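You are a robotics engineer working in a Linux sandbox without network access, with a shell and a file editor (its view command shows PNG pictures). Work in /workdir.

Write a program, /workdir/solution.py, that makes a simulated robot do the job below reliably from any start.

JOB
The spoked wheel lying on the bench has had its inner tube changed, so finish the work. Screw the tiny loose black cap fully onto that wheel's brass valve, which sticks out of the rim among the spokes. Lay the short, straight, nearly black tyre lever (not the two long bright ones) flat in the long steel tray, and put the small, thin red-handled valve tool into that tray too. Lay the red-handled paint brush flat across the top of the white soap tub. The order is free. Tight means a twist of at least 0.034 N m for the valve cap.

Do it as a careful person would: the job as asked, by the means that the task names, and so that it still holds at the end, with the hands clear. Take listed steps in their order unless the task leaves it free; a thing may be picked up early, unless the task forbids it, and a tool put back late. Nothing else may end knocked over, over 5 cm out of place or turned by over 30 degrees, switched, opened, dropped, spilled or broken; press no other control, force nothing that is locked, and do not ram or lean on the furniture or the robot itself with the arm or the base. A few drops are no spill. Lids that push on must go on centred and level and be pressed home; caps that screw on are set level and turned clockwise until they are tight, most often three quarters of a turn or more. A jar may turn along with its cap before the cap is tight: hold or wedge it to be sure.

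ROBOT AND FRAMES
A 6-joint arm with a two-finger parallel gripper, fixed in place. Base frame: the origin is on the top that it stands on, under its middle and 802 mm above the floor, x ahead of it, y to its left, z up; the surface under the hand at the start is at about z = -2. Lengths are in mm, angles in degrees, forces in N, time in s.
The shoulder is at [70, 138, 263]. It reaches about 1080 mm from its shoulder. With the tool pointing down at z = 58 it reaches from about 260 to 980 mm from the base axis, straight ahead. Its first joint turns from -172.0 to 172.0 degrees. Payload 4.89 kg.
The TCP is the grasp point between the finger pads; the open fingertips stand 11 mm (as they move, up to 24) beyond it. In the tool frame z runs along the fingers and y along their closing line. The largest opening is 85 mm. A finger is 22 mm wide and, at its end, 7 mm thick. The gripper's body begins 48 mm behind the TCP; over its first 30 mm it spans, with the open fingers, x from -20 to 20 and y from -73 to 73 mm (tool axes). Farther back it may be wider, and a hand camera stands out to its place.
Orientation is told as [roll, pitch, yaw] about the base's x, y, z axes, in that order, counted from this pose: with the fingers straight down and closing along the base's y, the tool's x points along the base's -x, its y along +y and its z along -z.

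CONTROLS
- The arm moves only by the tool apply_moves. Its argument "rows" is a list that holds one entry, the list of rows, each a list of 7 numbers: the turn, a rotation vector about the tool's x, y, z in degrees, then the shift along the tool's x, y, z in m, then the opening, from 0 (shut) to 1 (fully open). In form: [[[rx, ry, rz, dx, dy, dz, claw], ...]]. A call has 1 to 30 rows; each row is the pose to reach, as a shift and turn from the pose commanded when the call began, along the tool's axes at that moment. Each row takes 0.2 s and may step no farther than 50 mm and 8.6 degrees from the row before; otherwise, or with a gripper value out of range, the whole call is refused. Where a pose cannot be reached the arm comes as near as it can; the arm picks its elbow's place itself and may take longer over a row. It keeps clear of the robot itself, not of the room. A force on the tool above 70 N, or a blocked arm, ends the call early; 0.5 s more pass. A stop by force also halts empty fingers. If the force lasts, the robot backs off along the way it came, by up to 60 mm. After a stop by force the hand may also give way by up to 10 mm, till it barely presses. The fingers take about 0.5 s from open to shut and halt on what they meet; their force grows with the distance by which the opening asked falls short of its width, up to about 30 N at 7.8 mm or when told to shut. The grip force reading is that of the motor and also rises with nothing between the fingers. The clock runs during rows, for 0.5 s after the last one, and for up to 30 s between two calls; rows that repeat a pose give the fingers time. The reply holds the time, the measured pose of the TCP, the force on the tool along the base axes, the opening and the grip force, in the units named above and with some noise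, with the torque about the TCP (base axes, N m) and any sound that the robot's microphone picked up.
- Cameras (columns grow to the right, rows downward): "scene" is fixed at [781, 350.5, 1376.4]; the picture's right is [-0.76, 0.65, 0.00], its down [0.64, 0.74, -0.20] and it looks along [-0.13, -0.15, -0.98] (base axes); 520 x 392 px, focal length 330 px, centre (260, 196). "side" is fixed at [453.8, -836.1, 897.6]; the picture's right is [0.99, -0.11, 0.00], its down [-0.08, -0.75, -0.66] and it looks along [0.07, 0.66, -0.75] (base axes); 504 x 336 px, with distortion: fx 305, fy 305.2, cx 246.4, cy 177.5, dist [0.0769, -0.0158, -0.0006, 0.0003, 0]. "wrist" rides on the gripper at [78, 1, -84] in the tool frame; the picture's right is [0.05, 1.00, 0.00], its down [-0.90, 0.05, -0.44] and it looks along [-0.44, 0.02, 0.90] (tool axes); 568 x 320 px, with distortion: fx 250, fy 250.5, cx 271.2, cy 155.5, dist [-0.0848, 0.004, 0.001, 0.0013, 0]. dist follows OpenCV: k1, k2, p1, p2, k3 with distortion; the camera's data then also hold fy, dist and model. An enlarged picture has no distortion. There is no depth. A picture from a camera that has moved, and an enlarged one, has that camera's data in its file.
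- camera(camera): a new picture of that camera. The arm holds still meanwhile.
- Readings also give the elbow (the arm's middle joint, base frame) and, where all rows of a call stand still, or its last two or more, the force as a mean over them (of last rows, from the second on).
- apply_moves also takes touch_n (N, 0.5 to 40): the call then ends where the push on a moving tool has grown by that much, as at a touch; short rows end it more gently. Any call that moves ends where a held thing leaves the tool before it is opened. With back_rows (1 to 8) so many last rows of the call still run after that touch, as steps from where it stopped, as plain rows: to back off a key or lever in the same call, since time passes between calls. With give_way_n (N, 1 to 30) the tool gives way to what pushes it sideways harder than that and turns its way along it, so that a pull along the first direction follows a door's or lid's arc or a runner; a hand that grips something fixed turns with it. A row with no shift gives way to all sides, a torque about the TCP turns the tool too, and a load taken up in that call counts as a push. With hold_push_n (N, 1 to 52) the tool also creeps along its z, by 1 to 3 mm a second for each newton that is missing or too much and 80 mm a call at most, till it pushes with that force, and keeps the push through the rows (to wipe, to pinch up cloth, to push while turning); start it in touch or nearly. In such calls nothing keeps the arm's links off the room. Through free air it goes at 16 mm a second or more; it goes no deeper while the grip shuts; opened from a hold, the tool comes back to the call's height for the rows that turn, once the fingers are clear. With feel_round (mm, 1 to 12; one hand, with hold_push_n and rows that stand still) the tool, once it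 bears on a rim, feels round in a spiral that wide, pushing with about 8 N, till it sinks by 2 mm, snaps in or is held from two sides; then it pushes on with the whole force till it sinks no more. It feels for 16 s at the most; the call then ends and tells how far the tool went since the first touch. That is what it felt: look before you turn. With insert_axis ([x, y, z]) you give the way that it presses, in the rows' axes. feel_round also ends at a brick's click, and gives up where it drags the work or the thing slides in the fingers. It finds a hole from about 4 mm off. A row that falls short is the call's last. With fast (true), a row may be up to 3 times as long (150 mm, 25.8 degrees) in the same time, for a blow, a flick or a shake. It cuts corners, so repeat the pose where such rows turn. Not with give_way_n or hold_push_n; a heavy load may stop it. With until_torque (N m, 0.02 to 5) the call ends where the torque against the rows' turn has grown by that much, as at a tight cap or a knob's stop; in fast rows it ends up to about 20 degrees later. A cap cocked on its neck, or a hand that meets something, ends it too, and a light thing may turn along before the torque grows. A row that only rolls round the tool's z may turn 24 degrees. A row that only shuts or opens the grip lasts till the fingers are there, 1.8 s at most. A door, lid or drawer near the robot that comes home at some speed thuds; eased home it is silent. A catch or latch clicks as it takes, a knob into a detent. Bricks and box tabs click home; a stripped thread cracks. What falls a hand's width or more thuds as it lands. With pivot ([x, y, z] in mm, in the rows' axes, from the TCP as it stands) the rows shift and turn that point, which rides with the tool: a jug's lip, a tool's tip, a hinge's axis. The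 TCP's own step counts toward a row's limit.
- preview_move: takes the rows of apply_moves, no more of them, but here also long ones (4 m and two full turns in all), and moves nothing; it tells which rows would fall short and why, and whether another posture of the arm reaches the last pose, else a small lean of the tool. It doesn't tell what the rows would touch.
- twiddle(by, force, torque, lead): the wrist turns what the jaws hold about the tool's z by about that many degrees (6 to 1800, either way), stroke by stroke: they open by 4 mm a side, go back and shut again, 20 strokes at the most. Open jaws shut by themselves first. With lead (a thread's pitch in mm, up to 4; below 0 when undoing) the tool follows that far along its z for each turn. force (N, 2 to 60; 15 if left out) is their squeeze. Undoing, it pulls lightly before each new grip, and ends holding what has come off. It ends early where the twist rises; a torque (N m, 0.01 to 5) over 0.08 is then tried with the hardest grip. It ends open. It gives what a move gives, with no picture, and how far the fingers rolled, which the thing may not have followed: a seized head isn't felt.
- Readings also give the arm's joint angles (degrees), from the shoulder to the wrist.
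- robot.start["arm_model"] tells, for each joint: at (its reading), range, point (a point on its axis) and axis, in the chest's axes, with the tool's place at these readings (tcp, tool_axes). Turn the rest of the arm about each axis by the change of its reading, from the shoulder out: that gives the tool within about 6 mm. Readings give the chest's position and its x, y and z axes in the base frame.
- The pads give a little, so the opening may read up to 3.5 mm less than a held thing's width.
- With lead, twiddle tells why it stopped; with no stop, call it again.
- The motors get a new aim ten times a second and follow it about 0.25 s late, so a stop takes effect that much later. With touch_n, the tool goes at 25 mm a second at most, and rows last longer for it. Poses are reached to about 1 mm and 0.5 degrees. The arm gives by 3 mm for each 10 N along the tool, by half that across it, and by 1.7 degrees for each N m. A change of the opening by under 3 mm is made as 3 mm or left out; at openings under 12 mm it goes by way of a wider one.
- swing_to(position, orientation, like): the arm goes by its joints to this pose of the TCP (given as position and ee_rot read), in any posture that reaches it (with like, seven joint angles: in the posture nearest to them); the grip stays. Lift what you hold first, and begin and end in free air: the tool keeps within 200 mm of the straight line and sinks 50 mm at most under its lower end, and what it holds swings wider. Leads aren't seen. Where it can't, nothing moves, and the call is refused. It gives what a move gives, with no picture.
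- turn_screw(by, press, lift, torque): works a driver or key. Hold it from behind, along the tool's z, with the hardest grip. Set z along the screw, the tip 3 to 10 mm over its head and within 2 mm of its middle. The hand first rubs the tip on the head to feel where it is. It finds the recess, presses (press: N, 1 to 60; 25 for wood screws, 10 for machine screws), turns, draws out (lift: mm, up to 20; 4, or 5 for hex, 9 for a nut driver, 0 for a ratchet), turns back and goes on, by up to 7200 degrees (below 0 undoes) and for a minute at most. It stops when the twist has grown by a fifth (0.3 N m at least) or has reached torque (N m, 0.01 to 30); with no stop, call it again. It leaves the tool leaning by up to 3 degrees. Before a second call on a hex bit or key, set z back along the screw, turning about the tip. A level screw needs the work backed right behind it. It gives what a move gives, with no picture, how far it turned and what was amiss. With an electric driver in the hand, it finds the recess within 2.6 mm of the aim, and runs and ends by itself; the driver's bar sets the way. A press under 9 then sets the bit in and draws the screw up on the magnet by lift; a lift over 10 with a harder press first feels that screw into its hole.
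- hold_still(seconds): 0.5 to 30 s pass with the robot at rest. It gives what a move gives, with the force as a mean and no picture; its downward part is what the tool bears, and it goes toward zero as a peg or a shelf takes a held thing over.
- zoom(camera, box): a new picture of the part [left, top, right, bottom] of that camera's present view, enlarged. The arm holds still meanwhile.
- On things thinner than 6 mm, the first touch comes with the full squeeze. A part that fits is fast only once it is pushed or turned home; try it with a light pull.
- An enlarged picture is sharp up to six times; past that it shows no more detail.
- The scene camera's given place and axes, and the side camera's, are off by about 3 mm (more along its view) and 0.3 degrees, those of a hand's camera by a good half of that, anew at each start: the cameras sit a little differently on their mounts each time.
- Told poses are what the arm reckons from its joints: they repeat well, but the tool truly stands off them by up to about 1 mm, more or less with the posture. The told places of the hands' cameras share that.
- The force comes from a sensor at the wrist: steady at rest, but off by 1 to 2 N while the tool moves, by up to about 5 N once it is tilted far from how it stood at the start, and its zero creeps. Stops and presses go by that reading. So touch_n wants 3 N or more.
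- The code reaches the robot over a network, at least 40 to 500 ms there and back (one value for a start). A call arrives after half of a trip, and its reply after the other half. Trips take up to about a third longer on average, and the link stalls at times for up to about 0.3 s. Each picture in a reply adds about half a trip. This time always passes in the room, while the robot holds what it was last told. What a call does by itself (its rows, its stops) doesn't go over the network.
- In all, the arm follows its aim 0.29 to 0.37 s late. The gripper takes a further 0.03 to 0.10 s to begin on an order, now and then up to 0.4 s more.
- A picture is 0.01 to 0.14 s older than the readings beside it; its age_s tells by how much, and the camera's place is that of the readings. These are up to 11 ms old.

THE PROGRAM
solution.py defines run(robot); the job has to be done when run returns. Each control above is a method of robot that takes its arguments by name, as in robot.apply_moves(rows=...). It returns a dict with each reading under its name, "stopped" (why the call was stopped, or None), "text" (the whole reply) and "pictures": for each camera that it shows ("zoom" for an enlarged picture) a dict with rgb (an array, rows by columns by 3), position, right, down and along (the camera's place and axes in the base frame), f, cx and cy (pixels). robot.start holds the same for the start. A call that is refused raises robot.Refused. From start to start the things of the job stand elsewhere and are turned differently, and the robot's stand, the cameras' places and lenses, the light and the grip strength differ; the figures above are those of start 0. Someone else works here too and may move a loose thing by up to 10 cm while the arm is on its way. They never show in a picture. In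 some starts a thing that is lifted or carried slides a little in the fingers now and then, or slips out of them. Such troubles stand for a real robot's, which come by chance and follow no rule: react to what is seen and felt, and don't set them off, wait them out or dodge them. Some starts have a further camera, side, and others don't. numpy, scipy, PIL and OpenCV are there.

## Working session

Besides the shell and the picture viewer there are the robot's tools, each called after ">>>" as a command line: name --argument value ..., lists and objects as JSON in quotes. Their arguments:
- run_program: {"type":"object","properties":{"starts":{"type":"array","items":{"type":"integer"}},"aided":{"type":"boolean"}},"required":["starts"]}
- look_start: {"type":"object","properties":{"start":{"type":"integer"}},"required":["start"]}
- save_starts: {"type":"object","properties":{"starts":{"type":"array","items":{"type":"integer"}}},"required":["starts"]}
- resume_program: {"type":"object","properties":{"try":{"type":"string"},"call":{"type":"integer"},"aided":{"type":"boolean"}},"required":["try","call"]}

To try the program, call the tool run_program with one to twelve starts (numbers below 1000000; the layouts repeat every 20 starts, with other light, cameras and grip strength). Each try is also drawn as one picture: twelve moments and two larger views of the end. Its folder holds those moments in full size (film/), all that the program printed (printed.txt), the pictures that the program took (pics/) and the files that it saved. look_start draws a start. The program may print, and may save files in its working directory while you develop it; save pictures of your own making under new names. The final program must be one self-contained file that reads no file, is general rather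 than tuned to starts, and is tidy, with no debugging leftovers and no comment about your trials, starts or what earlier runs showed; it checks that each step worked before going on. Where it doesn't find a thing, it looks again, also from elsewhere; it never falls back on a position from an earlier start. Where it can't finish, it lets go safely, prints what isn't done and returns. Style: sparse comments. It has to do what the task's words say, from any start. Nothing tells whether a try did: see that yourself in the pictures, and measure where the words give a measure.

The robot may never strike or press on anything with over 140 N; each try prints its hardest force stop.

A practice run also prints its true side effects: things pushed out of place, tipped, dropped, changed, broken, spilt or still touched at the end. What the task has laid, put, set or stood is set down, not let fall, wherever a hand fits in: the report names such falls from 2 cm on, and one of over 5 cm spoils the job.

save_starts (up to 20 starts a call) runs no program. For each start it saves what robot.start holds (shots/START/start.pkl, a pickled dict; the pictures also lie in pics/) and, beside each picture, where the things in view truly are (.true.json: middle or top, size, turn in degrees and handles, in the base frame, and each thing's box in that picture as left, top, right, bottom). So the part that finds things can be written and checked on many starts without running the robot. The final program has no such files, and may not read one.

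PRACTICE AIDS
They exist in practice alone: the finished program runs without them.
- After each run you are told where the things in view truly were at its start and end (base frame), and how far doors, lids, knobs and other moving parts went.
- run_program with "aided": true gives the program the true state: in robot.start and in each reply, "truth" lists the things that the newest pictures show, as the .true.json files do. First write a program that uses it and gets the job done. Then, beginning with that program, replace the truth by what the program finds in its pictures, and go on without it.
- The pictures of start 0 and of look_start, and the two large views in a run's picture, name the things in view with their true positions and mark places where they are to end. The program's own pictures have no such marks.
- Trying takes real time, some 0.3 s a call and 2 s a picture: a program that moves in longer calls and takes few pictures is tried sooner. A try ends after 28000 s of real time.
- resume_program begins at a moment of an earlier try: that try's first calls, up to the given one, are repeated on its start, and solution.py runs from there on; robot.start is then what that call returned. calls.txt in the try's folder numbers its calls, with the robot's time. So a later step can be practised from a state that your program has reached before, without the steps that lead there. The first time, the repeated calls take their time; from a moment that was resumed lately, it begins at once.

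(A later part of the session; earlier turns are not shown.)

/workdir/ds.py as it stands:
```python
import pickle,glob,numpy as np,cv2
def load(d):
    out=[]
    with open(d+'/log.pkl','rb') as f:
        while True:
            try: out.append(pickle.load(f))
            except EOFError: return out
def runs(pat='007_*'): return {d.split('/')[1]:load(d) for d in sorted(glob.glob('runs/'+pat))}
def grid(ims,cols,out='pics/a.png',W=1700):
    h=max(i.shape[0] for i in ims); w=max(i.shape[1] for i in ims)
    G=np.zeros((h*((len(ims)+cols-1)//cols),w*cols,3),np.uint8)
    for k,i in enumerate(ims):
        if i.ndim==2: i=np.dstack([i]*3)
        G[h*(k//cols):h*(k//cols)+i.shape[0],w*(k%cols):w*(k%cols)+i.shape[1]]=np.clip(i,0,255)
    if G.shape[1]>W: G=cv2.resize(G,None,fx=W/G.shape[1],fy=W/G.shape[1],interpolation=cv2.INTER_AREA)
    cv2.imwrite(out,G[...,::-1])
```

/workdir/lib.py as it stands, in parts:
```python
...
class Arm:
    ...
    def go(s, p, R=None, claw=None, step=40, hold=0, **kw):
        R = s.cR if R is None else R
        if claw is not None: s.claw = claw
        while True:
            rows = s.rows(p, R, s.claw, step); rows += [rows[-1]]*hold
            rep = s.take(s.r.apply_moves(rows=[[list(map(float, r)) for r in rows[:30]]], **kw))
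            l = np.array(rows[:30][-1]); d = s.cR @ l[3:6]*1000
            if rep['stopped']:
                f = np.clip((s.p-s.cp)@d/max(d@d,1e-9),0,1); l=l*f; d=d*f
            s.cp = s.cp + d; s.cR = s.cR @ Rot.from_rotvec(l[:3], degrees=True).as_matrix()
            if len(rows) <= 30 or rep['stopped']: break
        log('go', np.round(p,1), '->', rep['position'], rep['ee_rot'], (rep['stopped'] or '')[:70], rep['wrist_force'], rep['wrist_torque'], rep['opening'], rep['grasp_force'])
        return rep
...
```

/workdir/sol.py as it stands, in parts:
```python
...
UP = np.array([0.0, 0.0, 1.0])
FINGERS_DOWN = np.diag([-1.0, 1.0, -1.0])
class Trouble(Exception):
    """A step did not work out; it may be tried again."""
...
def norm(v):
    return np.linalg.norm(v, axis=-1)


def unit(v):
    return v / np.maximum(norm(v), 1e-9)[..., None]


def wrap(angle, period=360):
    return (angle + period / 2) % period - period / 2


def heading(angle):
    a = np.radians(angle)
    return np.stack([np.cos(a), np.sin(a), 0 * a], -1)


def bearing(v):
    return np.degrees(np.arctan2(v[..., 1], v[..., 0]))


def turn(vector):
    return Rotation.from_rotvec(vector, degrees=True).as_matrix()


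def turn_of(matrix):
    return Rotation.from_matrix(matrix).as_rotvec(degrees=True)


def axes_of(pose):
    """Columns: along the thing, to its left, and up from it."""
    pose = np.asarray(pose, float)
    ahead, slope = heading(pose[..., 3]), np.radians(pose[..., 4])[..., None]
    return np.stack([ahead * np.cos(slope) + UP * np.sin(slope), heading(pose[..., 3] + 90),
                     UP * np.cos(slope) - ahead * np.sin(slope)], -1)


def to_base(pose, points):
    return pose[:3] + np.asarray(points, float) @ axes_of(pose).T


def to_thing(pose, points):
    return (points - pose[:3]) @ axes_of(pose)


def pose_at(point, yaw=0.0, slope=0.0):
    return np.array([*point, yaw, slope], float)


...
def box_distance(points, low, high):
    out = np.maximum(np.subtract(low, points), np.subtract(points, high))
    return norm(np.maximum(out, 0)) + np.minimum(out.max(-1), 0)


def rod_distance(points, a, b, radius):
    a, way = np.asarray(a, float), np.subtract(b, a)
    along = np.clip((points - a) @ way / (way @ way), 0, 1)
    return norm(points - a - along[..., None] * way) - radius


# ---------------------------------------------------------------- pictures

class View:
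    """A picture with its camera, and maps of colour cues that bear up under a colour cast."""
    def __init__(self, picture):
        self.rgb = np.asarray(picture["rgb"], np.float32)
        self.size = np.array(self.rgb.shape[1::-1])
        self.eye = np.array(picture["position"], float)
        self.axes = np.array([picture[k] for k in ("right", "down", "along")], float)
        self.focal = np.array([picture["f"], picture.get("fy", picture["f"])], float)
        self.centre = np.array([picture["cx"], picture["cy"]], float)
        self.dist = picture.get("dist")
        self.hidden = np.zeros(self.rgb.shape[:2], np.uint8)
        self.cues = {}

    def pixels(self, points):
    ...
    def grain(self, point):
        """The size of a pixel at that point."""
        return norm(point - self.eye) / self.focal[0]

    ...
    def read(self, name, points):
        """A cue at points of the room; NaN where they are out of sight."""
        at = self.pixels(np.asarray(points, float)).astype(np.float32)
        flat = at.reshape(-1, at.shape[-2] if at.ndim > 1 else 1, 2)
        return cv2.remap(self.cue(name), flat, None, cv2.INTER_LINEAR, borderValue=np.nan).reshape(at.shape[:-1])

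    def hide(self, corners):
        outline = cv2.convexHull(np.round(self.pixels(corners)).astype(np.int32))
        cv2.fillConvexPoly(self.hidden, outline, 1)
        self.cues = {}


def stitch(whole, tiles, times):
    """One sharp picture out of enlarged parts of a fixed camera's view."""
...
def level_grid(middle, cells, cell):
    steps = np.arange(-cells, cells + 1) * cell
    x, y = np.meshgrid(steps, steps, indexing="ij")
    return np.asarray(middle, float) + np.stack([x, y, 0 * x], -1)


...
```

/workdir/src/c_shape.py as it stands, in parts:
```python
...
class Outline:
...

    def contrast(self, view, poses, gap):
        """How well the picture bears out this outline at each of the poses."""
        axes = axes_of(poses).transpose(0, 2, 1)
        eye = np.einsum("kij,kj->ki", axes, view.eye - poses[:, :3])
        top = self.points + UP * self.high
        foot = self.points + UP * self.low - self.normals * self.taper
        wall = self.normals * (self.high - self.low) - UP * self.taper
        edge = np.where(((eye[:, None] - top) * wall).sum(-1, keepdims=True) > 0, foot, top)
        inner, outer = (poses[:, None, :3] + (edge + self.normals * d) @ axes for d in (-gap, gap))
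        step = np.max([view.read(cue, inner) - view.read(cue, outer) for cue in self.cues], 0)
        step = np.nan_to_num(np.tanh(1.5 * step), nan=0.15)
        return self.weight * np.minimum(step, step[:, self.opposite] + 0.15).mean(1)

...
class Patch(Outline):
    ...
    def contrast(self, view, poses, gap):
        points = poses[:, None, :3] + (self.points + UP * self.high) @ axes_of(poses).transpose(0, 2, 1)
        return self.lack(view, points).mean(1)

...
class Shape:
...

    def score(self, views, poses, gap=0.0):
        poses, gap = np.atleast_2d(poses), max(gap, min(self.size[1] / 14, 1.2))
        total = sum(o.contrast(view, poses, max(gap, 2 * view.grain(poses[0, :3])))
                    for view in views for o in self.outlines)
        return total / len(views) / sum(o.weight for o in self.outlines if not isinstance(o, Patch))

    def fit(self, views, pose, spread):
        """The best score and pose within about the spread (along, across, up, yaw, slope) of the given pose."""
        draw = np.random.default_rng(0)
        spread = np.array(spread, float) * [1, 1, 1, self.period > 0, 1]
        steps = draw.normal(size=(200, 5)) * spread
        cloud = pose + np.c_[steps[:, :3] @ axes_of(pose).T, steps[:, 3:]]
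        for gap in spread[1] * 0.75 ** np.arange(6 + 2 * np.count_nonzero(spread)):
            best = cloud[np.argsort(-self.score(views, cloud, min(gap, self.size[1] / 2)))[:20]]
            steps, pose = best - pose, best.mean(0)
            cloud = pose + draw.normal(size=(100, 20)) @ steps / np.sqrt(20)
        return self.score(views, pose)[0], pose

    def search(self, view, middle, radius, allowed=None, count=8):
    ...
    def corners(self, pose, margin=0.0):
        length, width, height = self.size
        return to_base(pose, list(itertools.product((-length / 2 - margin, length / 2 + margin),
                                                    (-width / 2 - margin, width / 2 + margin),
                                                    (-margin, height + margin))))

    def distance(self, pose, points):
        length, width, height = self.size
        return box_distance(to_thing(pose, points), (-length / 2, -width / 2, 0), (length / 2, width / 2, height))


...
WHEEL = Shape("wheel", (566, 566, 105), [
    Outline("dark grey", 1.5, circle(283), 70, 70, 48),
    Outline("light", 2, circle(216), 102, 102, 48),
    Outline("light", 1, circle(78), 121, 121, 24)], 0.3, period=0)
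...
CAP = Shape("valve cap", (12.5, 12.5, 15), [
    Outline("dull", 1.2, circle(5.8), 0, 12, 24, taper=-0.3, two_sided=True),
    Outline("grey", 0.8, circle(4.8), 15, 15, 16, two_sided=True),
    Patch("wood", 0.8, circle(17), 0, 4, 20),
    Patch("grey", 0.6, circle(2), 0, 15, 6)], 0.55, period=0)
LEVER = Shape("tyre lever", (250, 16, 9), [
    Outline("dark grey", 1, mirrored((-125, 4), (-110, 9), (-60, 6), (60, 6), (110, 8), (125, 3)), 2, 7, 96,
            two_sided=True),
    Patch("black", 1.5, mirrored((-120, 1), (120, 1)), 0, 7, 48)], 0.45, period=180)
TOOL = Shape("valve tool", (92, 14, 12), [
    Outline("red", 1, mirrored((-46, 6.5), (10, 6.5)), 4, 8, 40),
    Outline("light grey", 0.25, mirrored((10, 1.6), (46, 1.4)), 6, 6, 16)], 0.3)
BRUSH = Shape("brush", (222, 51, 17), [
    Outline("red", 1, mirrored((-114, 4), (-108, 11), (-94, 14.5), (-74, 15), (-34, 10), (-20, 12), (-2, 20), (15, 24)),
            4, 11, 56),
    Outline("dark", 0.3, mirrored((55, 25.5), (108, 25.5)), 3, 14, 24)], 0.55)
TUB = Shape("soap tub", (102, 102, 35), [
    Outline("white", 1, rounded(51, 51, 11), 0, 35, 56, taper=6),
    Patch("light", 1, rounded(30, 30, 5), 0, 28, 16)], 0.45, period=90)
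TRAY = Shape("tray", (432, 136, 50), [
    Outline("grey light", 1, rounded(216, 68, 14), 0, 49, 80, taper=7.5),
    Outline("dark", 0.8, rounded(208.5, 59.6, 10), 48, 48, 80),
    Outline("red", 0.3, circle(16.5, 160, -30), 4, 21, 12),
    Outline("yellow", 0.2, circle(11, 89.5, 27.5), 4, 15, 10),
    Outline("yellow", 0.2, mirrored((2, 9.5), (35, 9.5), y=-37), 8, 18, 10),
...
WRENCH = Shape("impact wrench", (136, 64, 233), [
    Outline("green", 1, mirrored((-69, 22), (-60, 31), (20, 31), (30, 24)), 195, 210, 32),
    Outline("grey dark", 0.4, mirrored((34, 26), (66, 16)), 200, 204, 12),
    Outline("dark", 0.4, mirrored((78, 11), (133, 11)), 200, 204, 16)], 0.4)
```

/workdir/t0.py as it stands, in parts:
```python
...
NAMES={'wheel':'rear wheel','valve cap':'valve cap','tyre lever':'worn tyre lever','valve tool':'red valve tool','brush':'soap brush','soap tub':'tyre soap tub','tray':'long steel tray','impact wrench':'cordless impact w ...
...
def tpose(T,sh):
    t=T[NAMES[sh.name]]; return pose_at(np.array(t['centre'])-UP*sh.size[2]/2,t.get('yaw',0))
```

View /workdir/pics/a.png

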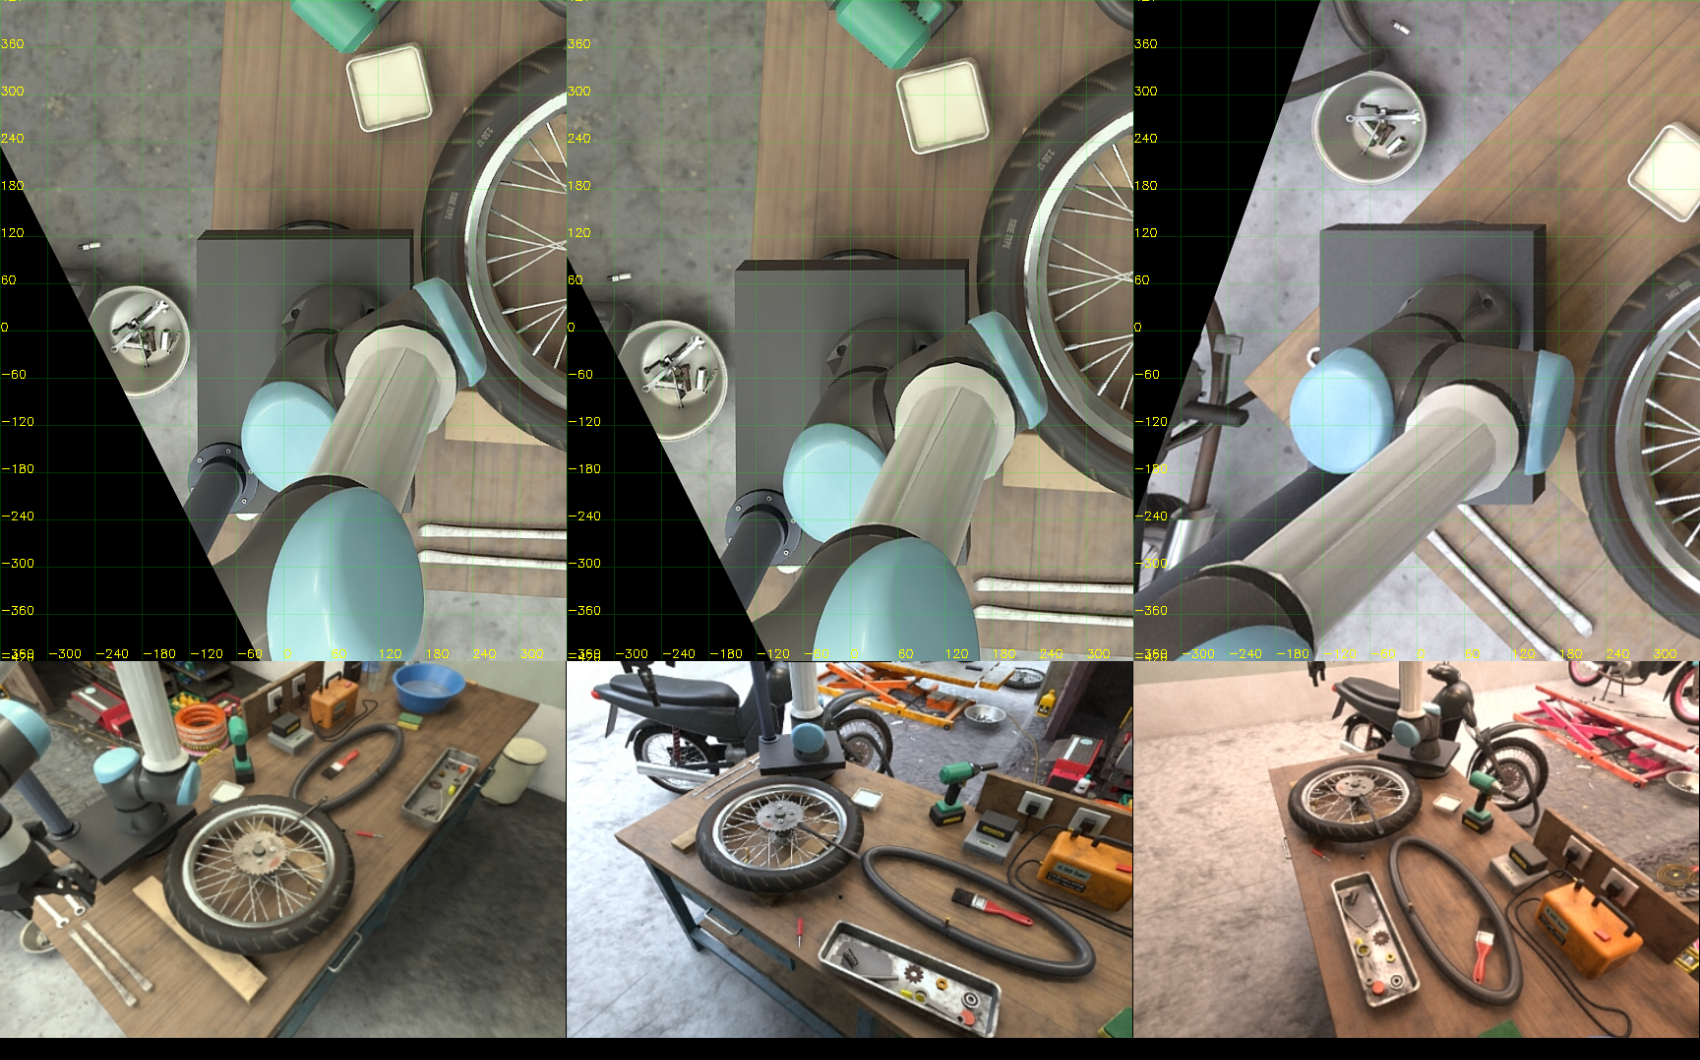

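```bash
cd /workdir && python - <<'E'
s=open('/workdir/src/c_shape.py').read()
s=s.replace("def contrast(self, view, poses, gap):","def contrast(self, view, poses, gap, unseen):").replace("np.tanh(1.5 * step), nan=0.15)","np.tanh(1.5 * step), nan=unseen)")
s=s.replace("def score(self, views, poses, gap=0.0):","def score(self, views, poses, gap=0.0, unseen=0.15):").replace("view.grain(poses[0, :3])))\n","view.grain(poses[0, :3])), unseen)\n")
s=s.replace('''        return self.score(views, pose)[0], pose
''','''        return min(self.seen_score(view, pose) for view in views), pose
''')
s=s.replace('''    def fit(self, views''','''    def seen_score(self, view, pose):
        """The score of the part that is in sight."""
        least, most = (self.score([view], pose, unseen=value)[0] for value in (0, 1))
        return least / max(1 - (most - least), 0.55)

    def fit(self, views''')
s=s.replace('''    def distance(self, pose, points):''','''    def balls(self, margin=0.0):
        """Rows of x, y, z and radius that fill the thing, with a margin to its sides."""
        length, width, height = self.size
        radius = min(width, height) / 2
        ahead, aside = length / 2 - radius + margin, width / 2 - radius + margin
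        return np.array([(u, v, radius, radius) for u in np.linspace(-ahead, ahead, 7) for v in (-aside, aside)])

    def distance(self, pose, points):''')
open('/workdir/src/c_shape.py','w').write(s)
E
cat > src/d_arm.py <<'E'
# ---------------------------------------------------------------- the robot

SHOULDER = np.array([60.0, 0.0, 263.0])
UPPER_ARM, FOREARM, WRIST_OFFSET, WRIST_LINK, HAND_LENGTH = 425.0, 392.0, 134.0, 100.0, 242.0
WIDEST = 85.0


def tip_length(opening):
    """How far the fingertips stand beyond the TCP."""
    return np.sqrt(57 ** 2 - (opening / 2 - 6.5) ** 2) - 33


def finger_balls(opening):
    half, tip = opening / 2, tip_length(opening)
    return np.array([(x * a, y * b, z, radius) for x, y, z, radius in (
        (7.5, half + 3.5, tip - 3.5, 3.5), (4, half + 7, tip - 12, 7), (4, half + 7, tip - 27, 7),
        (4, half + 18, tip - 54, 14)) for a in (-1, 1) for b in (-1, 1)])


def hand_balls(opening):
    links = [(0, side * y, z, radius) for side in (-1, 1)
             for y, z, radius in ((36 + opening / 4, -55, 18), (52 + opening / 20, -75, 20), (20, -72, 26))]
    camera_and_body = [(76, -18, -104, 32), (76, 18, -104, 32), (-38, 0, -100, 30), (0, 0, -115, 48), (0, 0, -160, 48),
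                       (0, 0, -210, 52), (0, 0, -265, 56)]
    return np.vstack([finger_balls(opening), links, camera_and_body])


@dataclass
class Hand:
    """A pose of the tool, or an array of them."""
    tcp: np.ndarray
    axes: np.ndarray

    def __getitem__(self, index):
        return Hand(self.tcp[index], self.axes[index])

    def shifted(self, by):
        return Hand(self.tcp + by, self.axes)

    def back(self, length):
        return self.shifted(-length * self.axes[..., 2])

    def on(self, pose):
        """From the frame of a thing at that pose into the base frame."""
        axes = axes_of(pose)
        return Hand(pose[..., :3] + (axes @ self.tcp[..., None])[..., 0], axes @ self.axes)

    def carry(self, points):
        return self.tcp[..., None, :] + points @ np.swapaxes(self.axes, -1, -2)

    def local(self, points):
        return (points - self.tcp[..., None, :]) @ self.axes

    def between(self, other, share):
        return Hand(self.tcp + share * (other.tcp - self.tcp), self.axes @ turn(share * turn_of(self.axes.T @ other.axes)))


class Posture:
    """How the arm stands, elbow up, when the tool's z points that way from the TCP."""

    def __init__(self, tcp, along):
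        self.tcp, self.along = tcp, along
        wrist = tcp - HAND_LENGTH * along - SHOULDER
        radius = norm(wrist[..., :2])
        self.side = heading(bearing(wrist) + 90 - np.degrees(np.arcsin(WRIST_OFFSET / np.maximum(radius, WRIST_OFFSET))))
        self.ahead = unit(np.cross(along, self.side))
        self.span = wrist - WRIST_LINK * self.ahead - WRIST_OFFSET * self.side
        self.slack = np.minimum(np.minimum(UPPER_ARM + FOREARM - 6 - norm(self.span), norm(self.span) - 130), radius - 190)

    def roll(self, axes):
        """The angle of the last joint."""
        return np.degrees(np.arctan2((np.cross(axes[..., 0], self.ahead) * self.along).sum(-1),
                                     -(axes[..., 0] * self.ahead).sum(-1)))

    def hand(self, roll):
        angle = np.radians(roll)[..., None]
        x = -(self.ahead * np.cos(angle) + np.cross(self.along, self.ahead) * np.sin(angle))
        return Hand(self.tcp, np.stack([x, np.cross(self.along, x), self.along], -1))

    def elbow(self):
        length = norm(self.span)[..., None]
        part = (UPPER_ARM ** 2 - FOREARM ** 2 + length ** 2) / (2 * length)
        rise = np.sqrt(np.maximum(UPPER_ARM ** 2 - part ** 2, 0))
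        return SHOULDER + (self.span * part + np.cross(self.span, self.side) * rise) / length

    def forearm(self):
        """Points along the forearm and the wrist."""
        elbow, end = self.elbow(), SHOULDER + self.span
        return np.stack([elbow + share * (end - elbow) for share in np.linspace(0, 1, 6)]
                        + [end + self.side * y for y in (75, 150)], -2)


def posture_of(hand):
    return Posture(hand.tcp, hand.axes[..., 2])


def roll_of(hand):
    return posture_of(hand).roll(hand.axes)


def strain(hand):
    """A cost that grows toward the ends of the arm's reach and is endless beyond them."""
    posture = posture_of(hand)
    roll = np.abs(posture.roll(hand.axes))
    return np.where((posture.slack > 0) & (roll < 168),
                    (np.maximum(35 - posture.slack, 0) / 15) ** 2 + roll / 150 + np.maximum(roll - 150, 0) / 8, np.inf)


class Arm:
    """Moves, grips and pictures."""

    def __init__(self, robot):
        self.robot = robot
        self.note(robot.start)
        self.aim = self.hand
        self.asked = min(self.opening, WIDEST)
        self.lens = View(robot.start["pictures"]["wrist"])
        self.lens.eye, self.lens.axes = self.hand.local(self.lens.eye)[0], self.lens.axes @ self.hand.axes
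        self.lens_error = np.zeros(6)
        self.held, self.grip, self.held_width = None, None, 0.0

    def note(self, reply):
        axes = Rotation.from_euler("xyz", reply["ee_rot"], degrees=True).as_matrix() @ FINGERS_DOWN
        self.hand = Hand(np.array(reply["position"], float), axes)
        self.opening = reply["opening"]
        return reply

    def call(self, control, **arguments):
        try:
            return getattr(self.robot, control)(**arguments)
        except self.robot.Refused as refusal:
            raise Trouble(f"{control} was refused: {refusal}") from refusal

    def send(self, hands, **options):
        """Run through the poses, a row each; tells whether the last was reached."""
        for first in range(0, len(hands), 30):
            part = hands[first:first + 30]
            rows = [[*turn_of(self.aim.axes.T @ h.axes), *self.aim.local(h.tcp)[0] / 1000, self.asked / WIDEST] for h in part]
            reply = self.note(self.call("apply_moves", rows=[np.array(rows).tolist()], **options))
            there = (not reply["stopped"] and norm(self.hand.tcp - part[-1].tcp) < 3
                     and norm(turn_of(self.hand.axes.T @ part[-1].axes)) < 2)
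            self.aim = part[-1].between(self.hand, 0.3 if there else 1.0)
            if self.held and self.opening < min(self.held_width - 5, 6):
                name, self.held = self.held.name, None
                raise Trouble(f"the {name} slipped out of the fingers")
            if not there:
                return False
        return True

    def follow(self, path, step, **options):
        """Go along a list of poses in even steps of at most that length."""
        path = [self.aim, *path]
        run = np.cumsum([0] + [max(norm(b.tcp - a.tcp) / step, norm(turn_of(a.axes.T @ b.axes)) / 7.5, 1e-6)
                               for a, b in zip(path, path[1:])])
        marks = np.interp(np.linspace(0, run[-1], int(run[-1]) + 2)[1:], run, np.arange(len(path)) - 1e-9)
        return self.send([path[int(m)].between(path[int(m) + 1], m % 1) for m in marks], **options)

    def move(self, *path, step=15):
        if not self.follow(path, step):
            raise Trouble("the arm was held up")

    def touches(self, goal, step):
        """Creep toward the goal; tells whether something was met on the way."""
        return not self.follow([goal], step, touch_n=3.5)

    def set_opening(self, opening):
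        self.asked = float(np.clip(opening, 0, WIDEST))
        self.send([self.aim] * 3)

    def let_go(self, play):
        self.held = None
        self.set_opening(self.opening + play)

    def balls(self):
        balls = hand_balls(max(self.opening, self.asked))
        if self.held:
            load = self.held.balls()
            balls = np.vstack([balls, np.c_[self.grip.local(load[:, :3]), load[:, 3]]])
        return balls

    def hide_hand(self, view, hand):
        """Blank the fingers, and what they hold, in a picture of the wrist camera."""
        half, tip = self.opening / 2, tip_length(self.opening)
        view.hidden[:] = 0
        view.hide(hand.carry(np.array(list(itertools.product((-22, 22), (-75, 75), (-60, -46))))))
        for side, (x, outer, z) in itertools.product((-1, 1), ((14, 17, tip + 3), (17, 36, tip - 38))):
            box = itertools.product((-x, x), (side * (half - 2), side * (half + outer)), (-50, z))
            view.hide(hand.carry(np.array(list(box))))
        if self.held:
            for ball in self.held.balls():
                cube = ball[:3] + np.array(list(itertools.product((-1, 1), repeat=3))) * (
                    ball[3] + [self.held.size[0] / 14 + 2, self.held.size[1] / 5, 2])
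                view.hide(hand.carry(self.grip.local(cube)))

    def look(self, point=None, width=0):
        """A picture from the wrist; with a point, one enlarged to that width around it."""
        if point is None:
            picture = self.call("camera", camera="wrist")["pictures"]["wrist"]
        else:
            local, size = self.hand.local(point)[0], self.lens.size
            half = size * np.clip(width / self.lens.grain(local) / size[0], 1 / 6, 0.9) / 2
            middle = np.clip(self.lens.pixels(local), half, size - half)
            picture = self.call("zoom", camera="wrist", box=[int(v) for v in (*(middle - half), *(middle + half))])
            picture = picture["pictures"]["zoom"]
        view = View(picture)
        view.eye = view.eye + self.hand.axes @ self.lens_error[:3]
        view.axes = view.axes @ turn(self.hand.axes @ self.lens_error[3:]).T
        self.hide_hand(view, self.hand)
        return view

    def overview(self):
        whole = self.call("camera", camera="scene")["pictures"]["scene"]
        height, width = whole["rgb"].shape[:2]
        wide, high = width // 3 + 3, height // 3 + 2
        boxes = [[left, top, left + wide, top + high]
                 for top in (0, (height - high) // 2, height - high) for left in (0, (width - wide) // 2, width - wide)]
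        return stitch(whole, [self.call("zoom", camera="scene", box=box)["pictures"]["zoom"] for box in boxes], 3)


E
cat > src/e_room.py <<'E'
# ---------------------------------------------------------------- obstacles and plans

# The parts in the tray, in its own frame: flat ones as boxes, tall ones as rods.
TRAY_BOXES = [((-186, -49, 0), (-33, 42, 10)), ((-2, 3, 0), (42, 47, 9)), ((77, 15, 0), (103, 41, 15)),
              ((135, 3, 0), (175, 42, 16))]
TRAY_RODS = [((-156, -5, 22), (-126, -25, 22), 14), ((-122, -50, 17), (-10, -9, 17), 6), ((-185, -40, 12), (-125, -54, 12), 13),
             ((10, -37, 15), (45, -33, 15), 11), ((50, -32, 10), (112, -23, 10), 3), ((66, -40, 0), (66, -40, 26), 21),
             ((80, -43, 30), (165, -52, 30), 9), ((160, -30, 0), (160, -30, 14), 17)]
WRENCH_RODS = [((-45, 0, 202), (45, 0, 202), 42), ((50, 0, 202), (125, 0, 202), 28), ((-15, 0, 40), (-15, 0, 200), 32),
               ((-45, 0, 30), (25, 0, 30), 50)]


def tray_distance(local):
    rim = box_distance(local, (-216, -68, 0), (216, 68, 50))
    hollow = box_distance(local, (-203, -57, 4), (203, 57, 300))
    return np.min([np.maximum(rim, -hollow)] + [box_distance(local, *box) for box in TRAY_BOXES]
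                  + [rod_distance(local, *rod) for rod in TRAY_RODS], 0)


def wheel_distance(local):
    section = np.stack([norm(local[..., :2]), local[..., 2]], -1)
    return np.min([norm(section - (248, 70)) - 35, norm(section - (212, 92)) - 11,
                   box_distance(section, (-99, 0), (215, 85)), box_distance(section, (-99, 0), (81, 121)),
                   box_distance(section, (-99, 0), (48, 134))], 0)


class Room:
    """What is known to lie where."""

    def __init__(self):
        self.bench = -5.0
        self.poses = {}
        self.clutter = None

    def distance(self, points, skip=None):
        nearest = np.minimum(box_distance(points, (-120, -235, -20), (165, 130, 100)),
                             rod_distance(points, SHOULDER * (1, 1, 0), SHOULDER, 85))
        for shape, pose in self.poses.items():
            near = norm((points - pose[:3])[..., :2]) < shape.size[0] / 2 + 180
            if shape is skip or not near.any():
                continue
            local = to_thing(pose, points[near])
            if shape is WRENCH:
                distance = np.min([rod_distance(local, *rod) for rod in WRENCH_RODS], 0)
            elif shape in (TRAY, WHEEL):
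                distance = tray_distance(local) if shape is TRAY else wheel_distance(local)
            else:
                distance = shape.distance(pose, points[near])
            nearest[near] = np.minimum(nearest[near], distance)
        return nearest

    def map_clutter(self, views, shape):
        """Mark what is not bare bench around a thing; it counts as 40 mm high."""
        pose = self.poses[shape]
        grid = level_grid((*pose[:2], self.bench + 15), 70, 2.5)
        for view in views:
            view.hide(shape.corners(pose, 3))
        wood = np.array([view.read("wood", grid) for view in views])
        taken = ndimage.binary_opening((wood < 0.3).any(0) & ~(wood >= 0.3).any(0), iterations=2)
        taken &= norm((grid - self.poses[WHEEL][:3])[..., :2]) > 300
        if taken.any():
            self.clutter = grid[0, 0], 2.5 * (ndimage.distance_transform_edt(~taken) - ndimage.distance_transform_edt(taken))

    def clutter_gap(self, hand, balls):
        if self.clutter is None:
            return np.full(hand.tcp.shape[:-1], 99.0)
        corner, field = self.clutter
        points = hand.carry(balls[:, :3])
        aside = ndimage.map_coordinates(field, np.moveaxis((points - corner)[..., :2] / 2.5, -1, 0), order=1, cval=99)
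        section = np.stack([aside, points[..., 2] - self.bench], -1)
        return (box_distance(section, (-999, -99), (0, 40)) - balls[:, 3]).min(-1)

    def clearance(self, hand, balls, skip=None):
        """The least gap from the hand and the forearm to known things."""
        return np.minimum((self.distance(hand.carry(balls[:, :3]), skip) - balls[:, 3]).min(-1),
                          self.distance(posture_of(hand).forearm(), skip).min(-1) - 60)

    def headroom(self, hand, balls):
        return (hand.carry(balls[:, :3])[..., 2] - balls[:, 3]).min(-1) - self.bench

    def route(self, start, goal, balls):
        """Poses that lead from start to goal as low as is safe, rounding or clearing what is in the way."""
        share = np.linspace(0, 1, 25)[:, None]
        ends = np.array([[bearing(h.tcp - SHOULDER), norm((h.tcp - SHOULDER)[:2]), h.tcp[2], roll_of(h), *h.axes[:, 2]]
                         for h in (start, goal)])
        blend = ends[0] + share * (ends[1] - ends[0])
        direct = SHOULDER * (1, 1, 0) + heading(blend[:, 0]) * blend[:, 1:2] + UP * blend[:, 2:3]
        along, roll = unit(blend[:, 4:]), blend[:, 3]
        lifts = np.arange(0, 330, 15.0)
        tightest = min(5, *(self.clearance(h, balls) - 2 for h in (start, goal)))
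        routes = []
        for bulge in (0, 0.15, -0.15, 0.3, -0.3):
            line = direct + np.cross(UP, goal.tcp - start.tcp) * bulge * np.sin(np.pi * share)
            raised = line + UP * lifts[:, None, None]
            tries = Posture(raised, np.broadcast_to(along, raised.shape)).hand(roll)
            free = (self.clearance(tries, balls) > 22) & (self.headroom(tries, balls) > 85)
            height = ndimage.maximum_filter1d(lifts[free.argmax(0)], 3) + line[:, 2]
            line[:, 2] = np.minimum(np.maximum.accumulate(height), np.maximum.accumulate(height[::-1])[::-1])
            tcp = np.vstack([np.linspace(start.tcp, line[0], 6), line, np.linspace(line[-1], goal.tcp, 6)])
            posture = Posture(tcp, np.pad(along, ((6, 6), (0, 0)), "edge"))
            path = posture.hand(np.pad(roll, 6, "edge"))
            if posture.slack.min() > -3 and self.clearance(path, balls).min() > tightest:
                routes.append((line[:, 2].max() + 150 * abs(bulge), [path[k] for k in range(1, len(tcp))]))
                if line[:, 2].max() < ends[:, 2].max() + 20:
                    break
        if not routes:
            raise Trouble("there is no clear way for the arm")
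        return min(routes, key=lambda route: route[0])[1]


def cheapest(cost, further_cost):
    """The index with the least total of a ready cost and a dearer one, which is worked out only as needed."""
    order = np.argsort(cost)[:np.isfinite(cost).sum()]
    best, least = None, np.inf
    for first in range(0, min(len(order), 6000), 200):
        batch = order[first:first + 200]
        if cost[batch[0]] >= least:
            break
        total = cost[batch] + further_cost(batch)
        if total.min() < least:
            best, least = batch[total.argmin()], total.min()
    return best


def squeeze(gap, wanted):
    """A cost for having less room than wanted."""
    return np.where(gap > -3, 3 * (np.maximum(wanted - gap, 0) / wanted) ** 2, np.inf)


# Where a thing may be gripped: place along it, its width there, and a cost.
HOLDS = {CAP: [(0, 12.5, 0)],
         LEVER: [(0, 12, 0), (-22, 12, 0.2), (22, 12, 0.2), (-40, 12, 1.5), (40, 12, 1.5)],
         TOOL: [(-16, 13, 0), (-2, 13, 0.8), (-32, 13, 0.8)],
         BRUSH: [(34, 50, 0), (-34, 20, 1.0)]}
PLAY_TO_TAKE, PLAY_TO_LET_GO = 17.0, 7.0


def grips_on(shape, place, width):
    """Poses of the tool in the thing's frame, with the fingertips just above its underside, and their costs."""
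    spins, pitches = (range(0, 360, 15), [0]) if shape is CAP else ((0, 180), np.arange(-45, 46, 7.5))
    angles = np.array(list(itertools.product(spins, pitches, (0, -7, 7, -13, 13) if shape is TOOL else [0])))
    axes = Rotation.from_euler("zyx", angles, degrees=True).as_matrix() @ FINGERS_DOWN
    opening = width + PLAY_TO_TAKE
    lowest = 11 * np.abs(axes[:, 2, 0]) + (opening / 2 + 7) * np.abs(axes[:, 2, 1])
    tcp = (place, 0, 1) + UP * lowest[:, None] - axes[:, :, 2] * tip_length(width)
    return Hand(tcp, axes), (angles[:, 1] / 25) ** 2 + (angles[:, 2] / 8) ** 2


def spots_for(room, shape):
    """Poses in which a thing may end, and their costs."""
    if shape is BRUSH:
        tub, turns = room.poses[TUB], np.arange(0, 360, 15.0)
        spots = np.array([pose_at(tub[:3] + UP * 35 - 6 * heading(tub[3] + t), tub[3] + t) for t in turns])
        cost = np.abs(wrap(turns, 90)) / 25
        balls = shape.balls(12)
    else:
        tray = room.poses[TRAY]
        places = (itertools.product(range(-66, 67, 12), range(18, 35, 4), (10, 16), (0, 180)) if shape is LEVER else
                  itertools.product(range(-150, 151, 10), range(-20, 31, 5), (4, 10, 16), range(0, 360, 15)))
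        places = np.array(list(places), float)
        spots = np.c_[to_base(tray, places[:, :3]), tray[3] + places[:, 3], 0 * places[:, 3]]
        cost = places[:, 2] / 5 + norm(spots[:, :2]) / 300
        place, width, _ = HOLDS[shape][0]
        fingers = finger_balls(width + PLAY_TO_LET_GO + 6) * (1, 1, -1, 1) + (place, 0, tip_length(width), 0)
        balls = np.vstack([shape.balls(3), fingers])
    gap = (room.distance(Hand(spots[:, :3] + UP * 2, axes_of(spots)).carry(balls[:, :3]), shape) - balls[:, 3]).min(-1)
    cost = cost + np.maximum(2 - gap, 0) / 1.5
    best = np.argsort(cost)[:150]
    return spots[best], cost[best]


def plan_laying(room, shape, grips, grip_cost, width, shunned=()):
    """The best pair of a grip and a spot: its cost, the grip's index and the spot."""
    spots, spot_cost = spots_for(room, shape)
    for spot in shunned:
        spot_cost = spot_cost + 6 * np.exp(-norm(to_thing(spot, spots[:, :3]) / (40, 6, 99)) ** 2)
    which, where = (index.ravel() for index in np.indices((len(grip_cost), len(spots))))
    hands, balls = grips[which].on(spots[where]), hand_balls(width + PLAY_TO_LET_GO)[8:]
    cost = grip_cost[which] + spot_cost[where] + np.maximum(strain(hands), strain(hands.shifted(UP * 100)))

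    def crowding(batch):
        return squeeze(np.min([room.clearance(hands[batch].shifted(UP * z), balls, shape) for z in (0, 40, 90)], 0), 8)

    best = cheapest(cost, crowding)
    return (np.inf, None, None) if best is None else (cost[best] + crowding(best), which[best], spots[where[best]])


def plan_grip(room, shape):
    """A grip that suits both where the thing lies and where it is to go, and the width to expect."""
    plans = []
    for place, width, hold_cost in HOLDS[shape]:
        grips, cost = grips_on(shape, place, width)
        hands, balls = grips.on(room.poses[shape]), hand_balls(width + PLAY_TO_TAKE)
        gap = np.min([room.clearance(hands.back(d), balls, shape) for d in (3, 15, 30, 60, 100)], 0)
        cost = (cost + hold_cost + np.maximum(strain(hands), strain(hands.back(110))) + squeeze(gap, 8)
                + np.minimum(squeeze(room.clutter_gap(hands, balls), 8), 7))
        total, which = (cost.min(), cost.argmin()) if shape is CAP else plan_laying(room, shape, grips, cost, width)[:2]
        if np.isfinite(total):
            plans.append((total, grips[which], width))
    if not plans:
        raise Trouble(f"the hand can't get at the {shape.name}")
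    return min(plans, key=lambda plan: plan[0])[1:]


def plan_view(room, arm, shape, pose, earlier=()):
    """A pose of the tool from which the wrist camera sees a thing well, and from another side than earlier."""
    middle = pose[:3] + UP * shape.size[2] / 2
    rolls, leans, downs, asides, fars = np.array(list(itertools.product(
        range(-150, 151, 25), (0, 15, 30, 45), (2, 14, 26), (-32, -16, 0, 16, 32), (1, 1.3, 1.7))), float).T
    along = heading(bearing(middle - SHOULDER)) * np.sin(np.radians(leans))[:, None] - UP * np.cos(np.radians(leans))[:, None]
    sight = unit(np.c_[-np.tan(np.radians(downs)), np.tan(np.radians(asides)), np.ones_like(downs)])
    target = arm.lens.eye + sight * fars[:, None] * np.clip(170 + 0.3 * shape.size[0], 200, 330)
    hands = Hand(np.broadcast_to(middle, along.shape), None)
    for _ in range(3):
        axes = Posture(hands.tcp, along).hand(rolls).axes
        hands = Hand(middle - (axes @ target[..., None])[..., 0], axes)
    eyes = hands.carry(arm.lens.eye[None])[:, 0]
    toward = unit(eyes - middle)

    arm.hide_hand(arm.lens, Hand(np.zeros(3), np.eye(3)))
    marks = to_base(pose, np.array([(u, v, 0.7) for u in np.linspace(-0.5, 0.5, 5) for v in (-0.5, 0, 0.5)])
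                    * np.add(shape.size, (40, 40, 0)))
    at = np.moveaxis(arm.lens.pixels(hands.local(marks))[..., ::-1], -1, 0)
    unseen = ndimage.map_coordinates(arm.lens.hidden, at, order=0, cval=1).mean(-1)
    cost = (10 * unseen + 3 * fars + leans / 40 + 6 * (1 - toward[:, 2]) + strain(hands) / 2
            + np.abs(rolls - roll_of(arm.aim)) / 120)
    for view in earlier:
        apart = (toward - unit(view.eye - middle)) @ axes_of(pose) * (0.6 if shape.period else 1, 1, 1)
        cost += 8 * np.maximum(0.5 - norm(apart), 0)

    def hindrance(batch):
        balls = arm.balls()
        rays = middle + toward[batch, None] * np.arange(40, 220, 15.0)[:, None]
        free = (room.clearance(hands[batch], balls) > 25) & (room.headroom(hands[batch], balls) > 70)
        return np.where(free, np.maximum(15 - room.distance(rays, shape).min(-1), 0) / 5, np.inf)

    best = cheapest(cost, hindrance)
    if best is None:
        raise Trouble(f"the {shape.name} is out of the wrist camera's range")
    return hands[best]


E
cat > p1.py <<'E'
from t0 import *
import json,time,sys
R=runs()
def layout(k):
    th={}
    for f in glob.glob(f'shots/{k}/pics/*.true.json'):
        for t in json.load(open(f))['things']: th[t['name']]=t
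    zb=th['long steel tray']['foot_top_z'][0]
    for d in glob.glob('truth/%d.json'%k): th=json.load(open(d)); zb=th['long steel tray']['foot_top_z'][0]
    if '007_start%d'%(k+20) in R: th=R['007_start%d'%(k+20)][0][2]; zb=th['long steel tray']['foot_top_z'][0]; th={**R['007_start%d'%(k+20)][-1][2],**th}
    room=Room(); room.bench=zb
    for sh in (WHEEL,CAP,LEVER,TOOL,BRUSH,TUB,TRAY,WRENCH):
        if NAMES[sh.name] in th:
            p=tpose(th,sh)
            if sh is LEVER: p[4]=-3.5
            else: p[2]=zb
            room.poses[sh]=p
    return room
if __name__=='__main__':
  for k in range(int(sys.argv[1]),20,2):
    room=layout(k); o='%2d '%k
    for sh in (LEVER,CAP,TOOL,BRUSH):
        if sh not in room.poses or (sh is BRUSH and TUB not in room.poses): continue
        t0=time.time()
        try: g,w=plan_grip(room,sh)
        except Trouble as e: o+='| FAIL '+sh.name; continue
        h=g.on(room.poses[sh]); z=g.axes[:,2]
        o+='| %s u%.0f p%.0f r%.0f q%.0f c%.0f s%.0f'%(sh.name[-4:],(g.tcp+z*23)[0],np.degrees(np.arcsin(z[0])),np.degrees(np.arcsin(z[1])),roll_of(h),min(99,room.clearance(h,hand_balls(w+17),sh)),min(99,posture_of(h).slack))
        if sh is CAP: del room.poses[sh]; continue
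        c,_,spot=plan_laying(room,sh,g[None],np.zeros(1),w); h=g.on(spot); d=room.poses[TUB if sh is BRUSH else TRAY]
        o+=' >%s y%.0f q%.0f c%.0f s%.0f '%(to_thing(d,spot[:3]).round().astype(int).tolist() if sh is not BRUSH else '',wrap(spot[3]-d[3]),roll_of(h),room.clearance(h,hand_balls(w+7)[8:],sh),min(99,posture_of(h).slack))
        room.poses[sh]=spot
    print(o,'%.1fs'%(time.time()-t0))
E
time (python p1.py 0 > o0.txt & python p1.py 1 > o1.txt; wait); cat o0.txt o1.txt | sort -n
```

```text
 0 | ever u-22 p30 r0 q-78 c26 s99 >[-66, 26, 16] y0 q-40 c3 s37 | FAIL valve tool| rush u34 p0 r0 q-40 c99 s99 > y0 q77 c22 s99  0.1s
 1 | ever u-22 p22 r0 q-76 c26 s99 >[-66, 26, 16] y0 q-53 c6 s24 |  cap u0 p0 r0 q106 c11 s99| FAIL valve tool| rush u34 p7 r0 q-27 c99 s99 > y-165 q25 c23 s55  0.1s
 2 | ever u-0 p15 r0 q-64 c11 s99 >[-66, 26, 16] y0 q-61 c7 s36 |  cap u0 p0 r0 q115 c4 s99| FAIL valve tool| rush u34 p-7 r0 q-34 c99 s60 > y0 q145 c23 s99  0.1s
 3 | ever u-0 p7 r0 q-64 c9 s99 >[-66, 26, 16] y0 q-45 c8 s41 |  cap u0 p0 r0 q112 c0 s99| tool u-1 p-45 r5 q-81 c6 s99 >[70, 5, 16] y-180 q141 c5 s24 | rush u33 p-30 r0 q19 c99 s41 > y-15 q63 c7 s24  0.1s
 4 | ever u-22 p7 r0 q-62 c22 s99 >[66, 18, 16] y-180 q-45 c8 s37 |  cap u0 p0 r0 q13 c7 s99| tool u-16 p7 r0 q53 c7 s99 >[120, 10, 4] y75 q-117 c7 s57 | rush u35 p15 r0 q-23 c99 s48 > y0 q-1 c23 s99  0.1s
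 5 | ever u-0 p7 r0 q-62 c11 s99 >[-66, 26, 16] y0 q-35 c8 s37 | tool u-1 p-38 r6 q-146 c-0 s99 >[70, 5, 16] y-180 q148 c5 s6 | rush u35 p15 r0 q-29 c99 s55 > y0 q-46 c23 s99  0.1s
 6 | ever u-0 p15 r0 q-63 c12 s99 >[-66, 26, 16] y0 q-42 c7 s44 |  cap u0 p0 r0 q108 c10 s99| FAIL valve tool| rush u34 p0 r0 q-67 c99 s99 > y90 q-16 c22 s99  0.1s
 7 | ever u22 p-15 r0 q-46 c8 s99 >[-66, 26, 16] y-180 q98 c7 s32 |  cap u0 p0 r0 q38 c10 s99| tool u-16 p22 r0 q-136 c15 s99 >[100, 10, 16] y-45 q-24 c6 s21 | rush u35 p15 r0 q-30 c99 s25 > y-180 q-18 c9 s99  0.1s
 8 | ever u0 p0 r0 q-90 c9 s99 >[-66, 26, 16] y0 q-58 c7 s99 |  cap u0 p0 r0 q97 c6 s99| tool u-16 p-22 r0 q103 c7 s99 >[100, 10, 16] y135 q-3 c7 s99 | rush u34 p-7 r0 q104 c70 s99 > y0 q-44 c12 s99  0.1s
 9 | ever u-22 p22 r0 q-79 c26 s99 >[-66, 26, 16] y0 q-60 c6 s28 | FAIL valve tool| rush u34 p0 r0 q-40 c99 s99 > y-90 q-36 c22 s43  0.0s
10 | ever u-0 p7 r0 q-79 c10 s99 >[-66, 26, 16] y0 q-47 c8 s59 | tool u-16 p30 r6 q98 c32 s99 >[100, 10, 16] y-45 q7 c7 s21 | rush u34 p0 r0 q-43 c99 s99 > y90 q-10 c22 s99  0.1s
11 | ever u-0 p15 r0 q-59 c13 s99 >[-66, 26, 16] y0 q-47 c7 s36 |  cap u0 p0 r0 q22 c5 s99| FAIL valve tool| rush u33 p-22 r0 q-10 c90 s42 > y-105 q13 c9 s25  0.0s
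12 | ever u-22 p7 r0 q-60 c21 s99 >[-66, 26, 16] y0 q-36 c8 s46 | tool u-1 p-38 r10 q-150 c5 s99 >[70, 5, 16] y-180 q146 c2 s1 | rush u35 p15 r0 q-27 c99 s28 > y0 q-37 c23 s99  0.1s
13 | ever u-22 p7 r0 q-60 c22 s99 >[66, 18, 16] y-180 q-39 c8 s37 |  cap u0 p0 r0 q112 c12 s99| tool u-16 p0 r0 q90 c14 s99 >[120, 10, 4] y90 q53 c7 s47 | rush u34 p0 r0 q-57 c76 s99 > y-180 q81 c22 s99  0.1s
14 | ever u0 p0 r0 q-61 c6 s99 >[-66, 26, 16] y0 q-41 c7 s57 | tool u-32 p22 r-12 q8 c47 s66 >[100, 10, 16] y15 q125 c8 s30 | rush u34 p7 r0 q-28 c99 s67 > y0 q-45 c23 s99  0.1s
15 | ever u-0 p7 r0 q-64 c11 s99 >[66, 18, 16] y-180 q-54 c8 s42 |  cap u0 p0 r0 q97 c8 s99| FAIL valve tool| rush u34 p0 r0 q-57 c99 s99 > y-90 q-37 c19 s99  0.1s
16 | ever u-22 p15 r0 q-68 c24 s99 >[-66, 26, 16] y0 q-51 c7 s48 | FAIL valve tool| rush u34 p0 r0 q-39 c99 s99 > y-180 q27 c22 s57  0.1s
17 | ever u0 p0 r0 q-63 c7 s99 >[66, 18, 16] y-180 q-55 c7 s86 |  cap u0 p0 r0 q163 c1 s99| tool u-16 p-22 r-6 q-47 c3 s61 >[-110, 15, 10] y-45 q-0 c5 s36 | rush u34 p0 r0 q-15 c91 s99 > y-90 q-1 c22 s99  0.1s
18 | ever u-22 p22 r0 q-73 c24 s99 >[-66, 26, 16] y0 q-45 c6 s31 |  cap u0 p0 r0 q108 c5 s99| FAIL valve tool| rush u34 p0 r0 q-32 c99 s99 > y-180 q-39 c22 s99  0.1s
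19 | ever u-22 p7 r0 q-59 c23 s99 >[-66, 26, 16] y0 q-37 c8 s49 | FAIL valve tool| rush u34 p0 r0 q-55 c99 s99 > y-90 q76 c22 s99  0.1s
real	1m2.595s
user	1m57.872s
sys	0m5.124s
```

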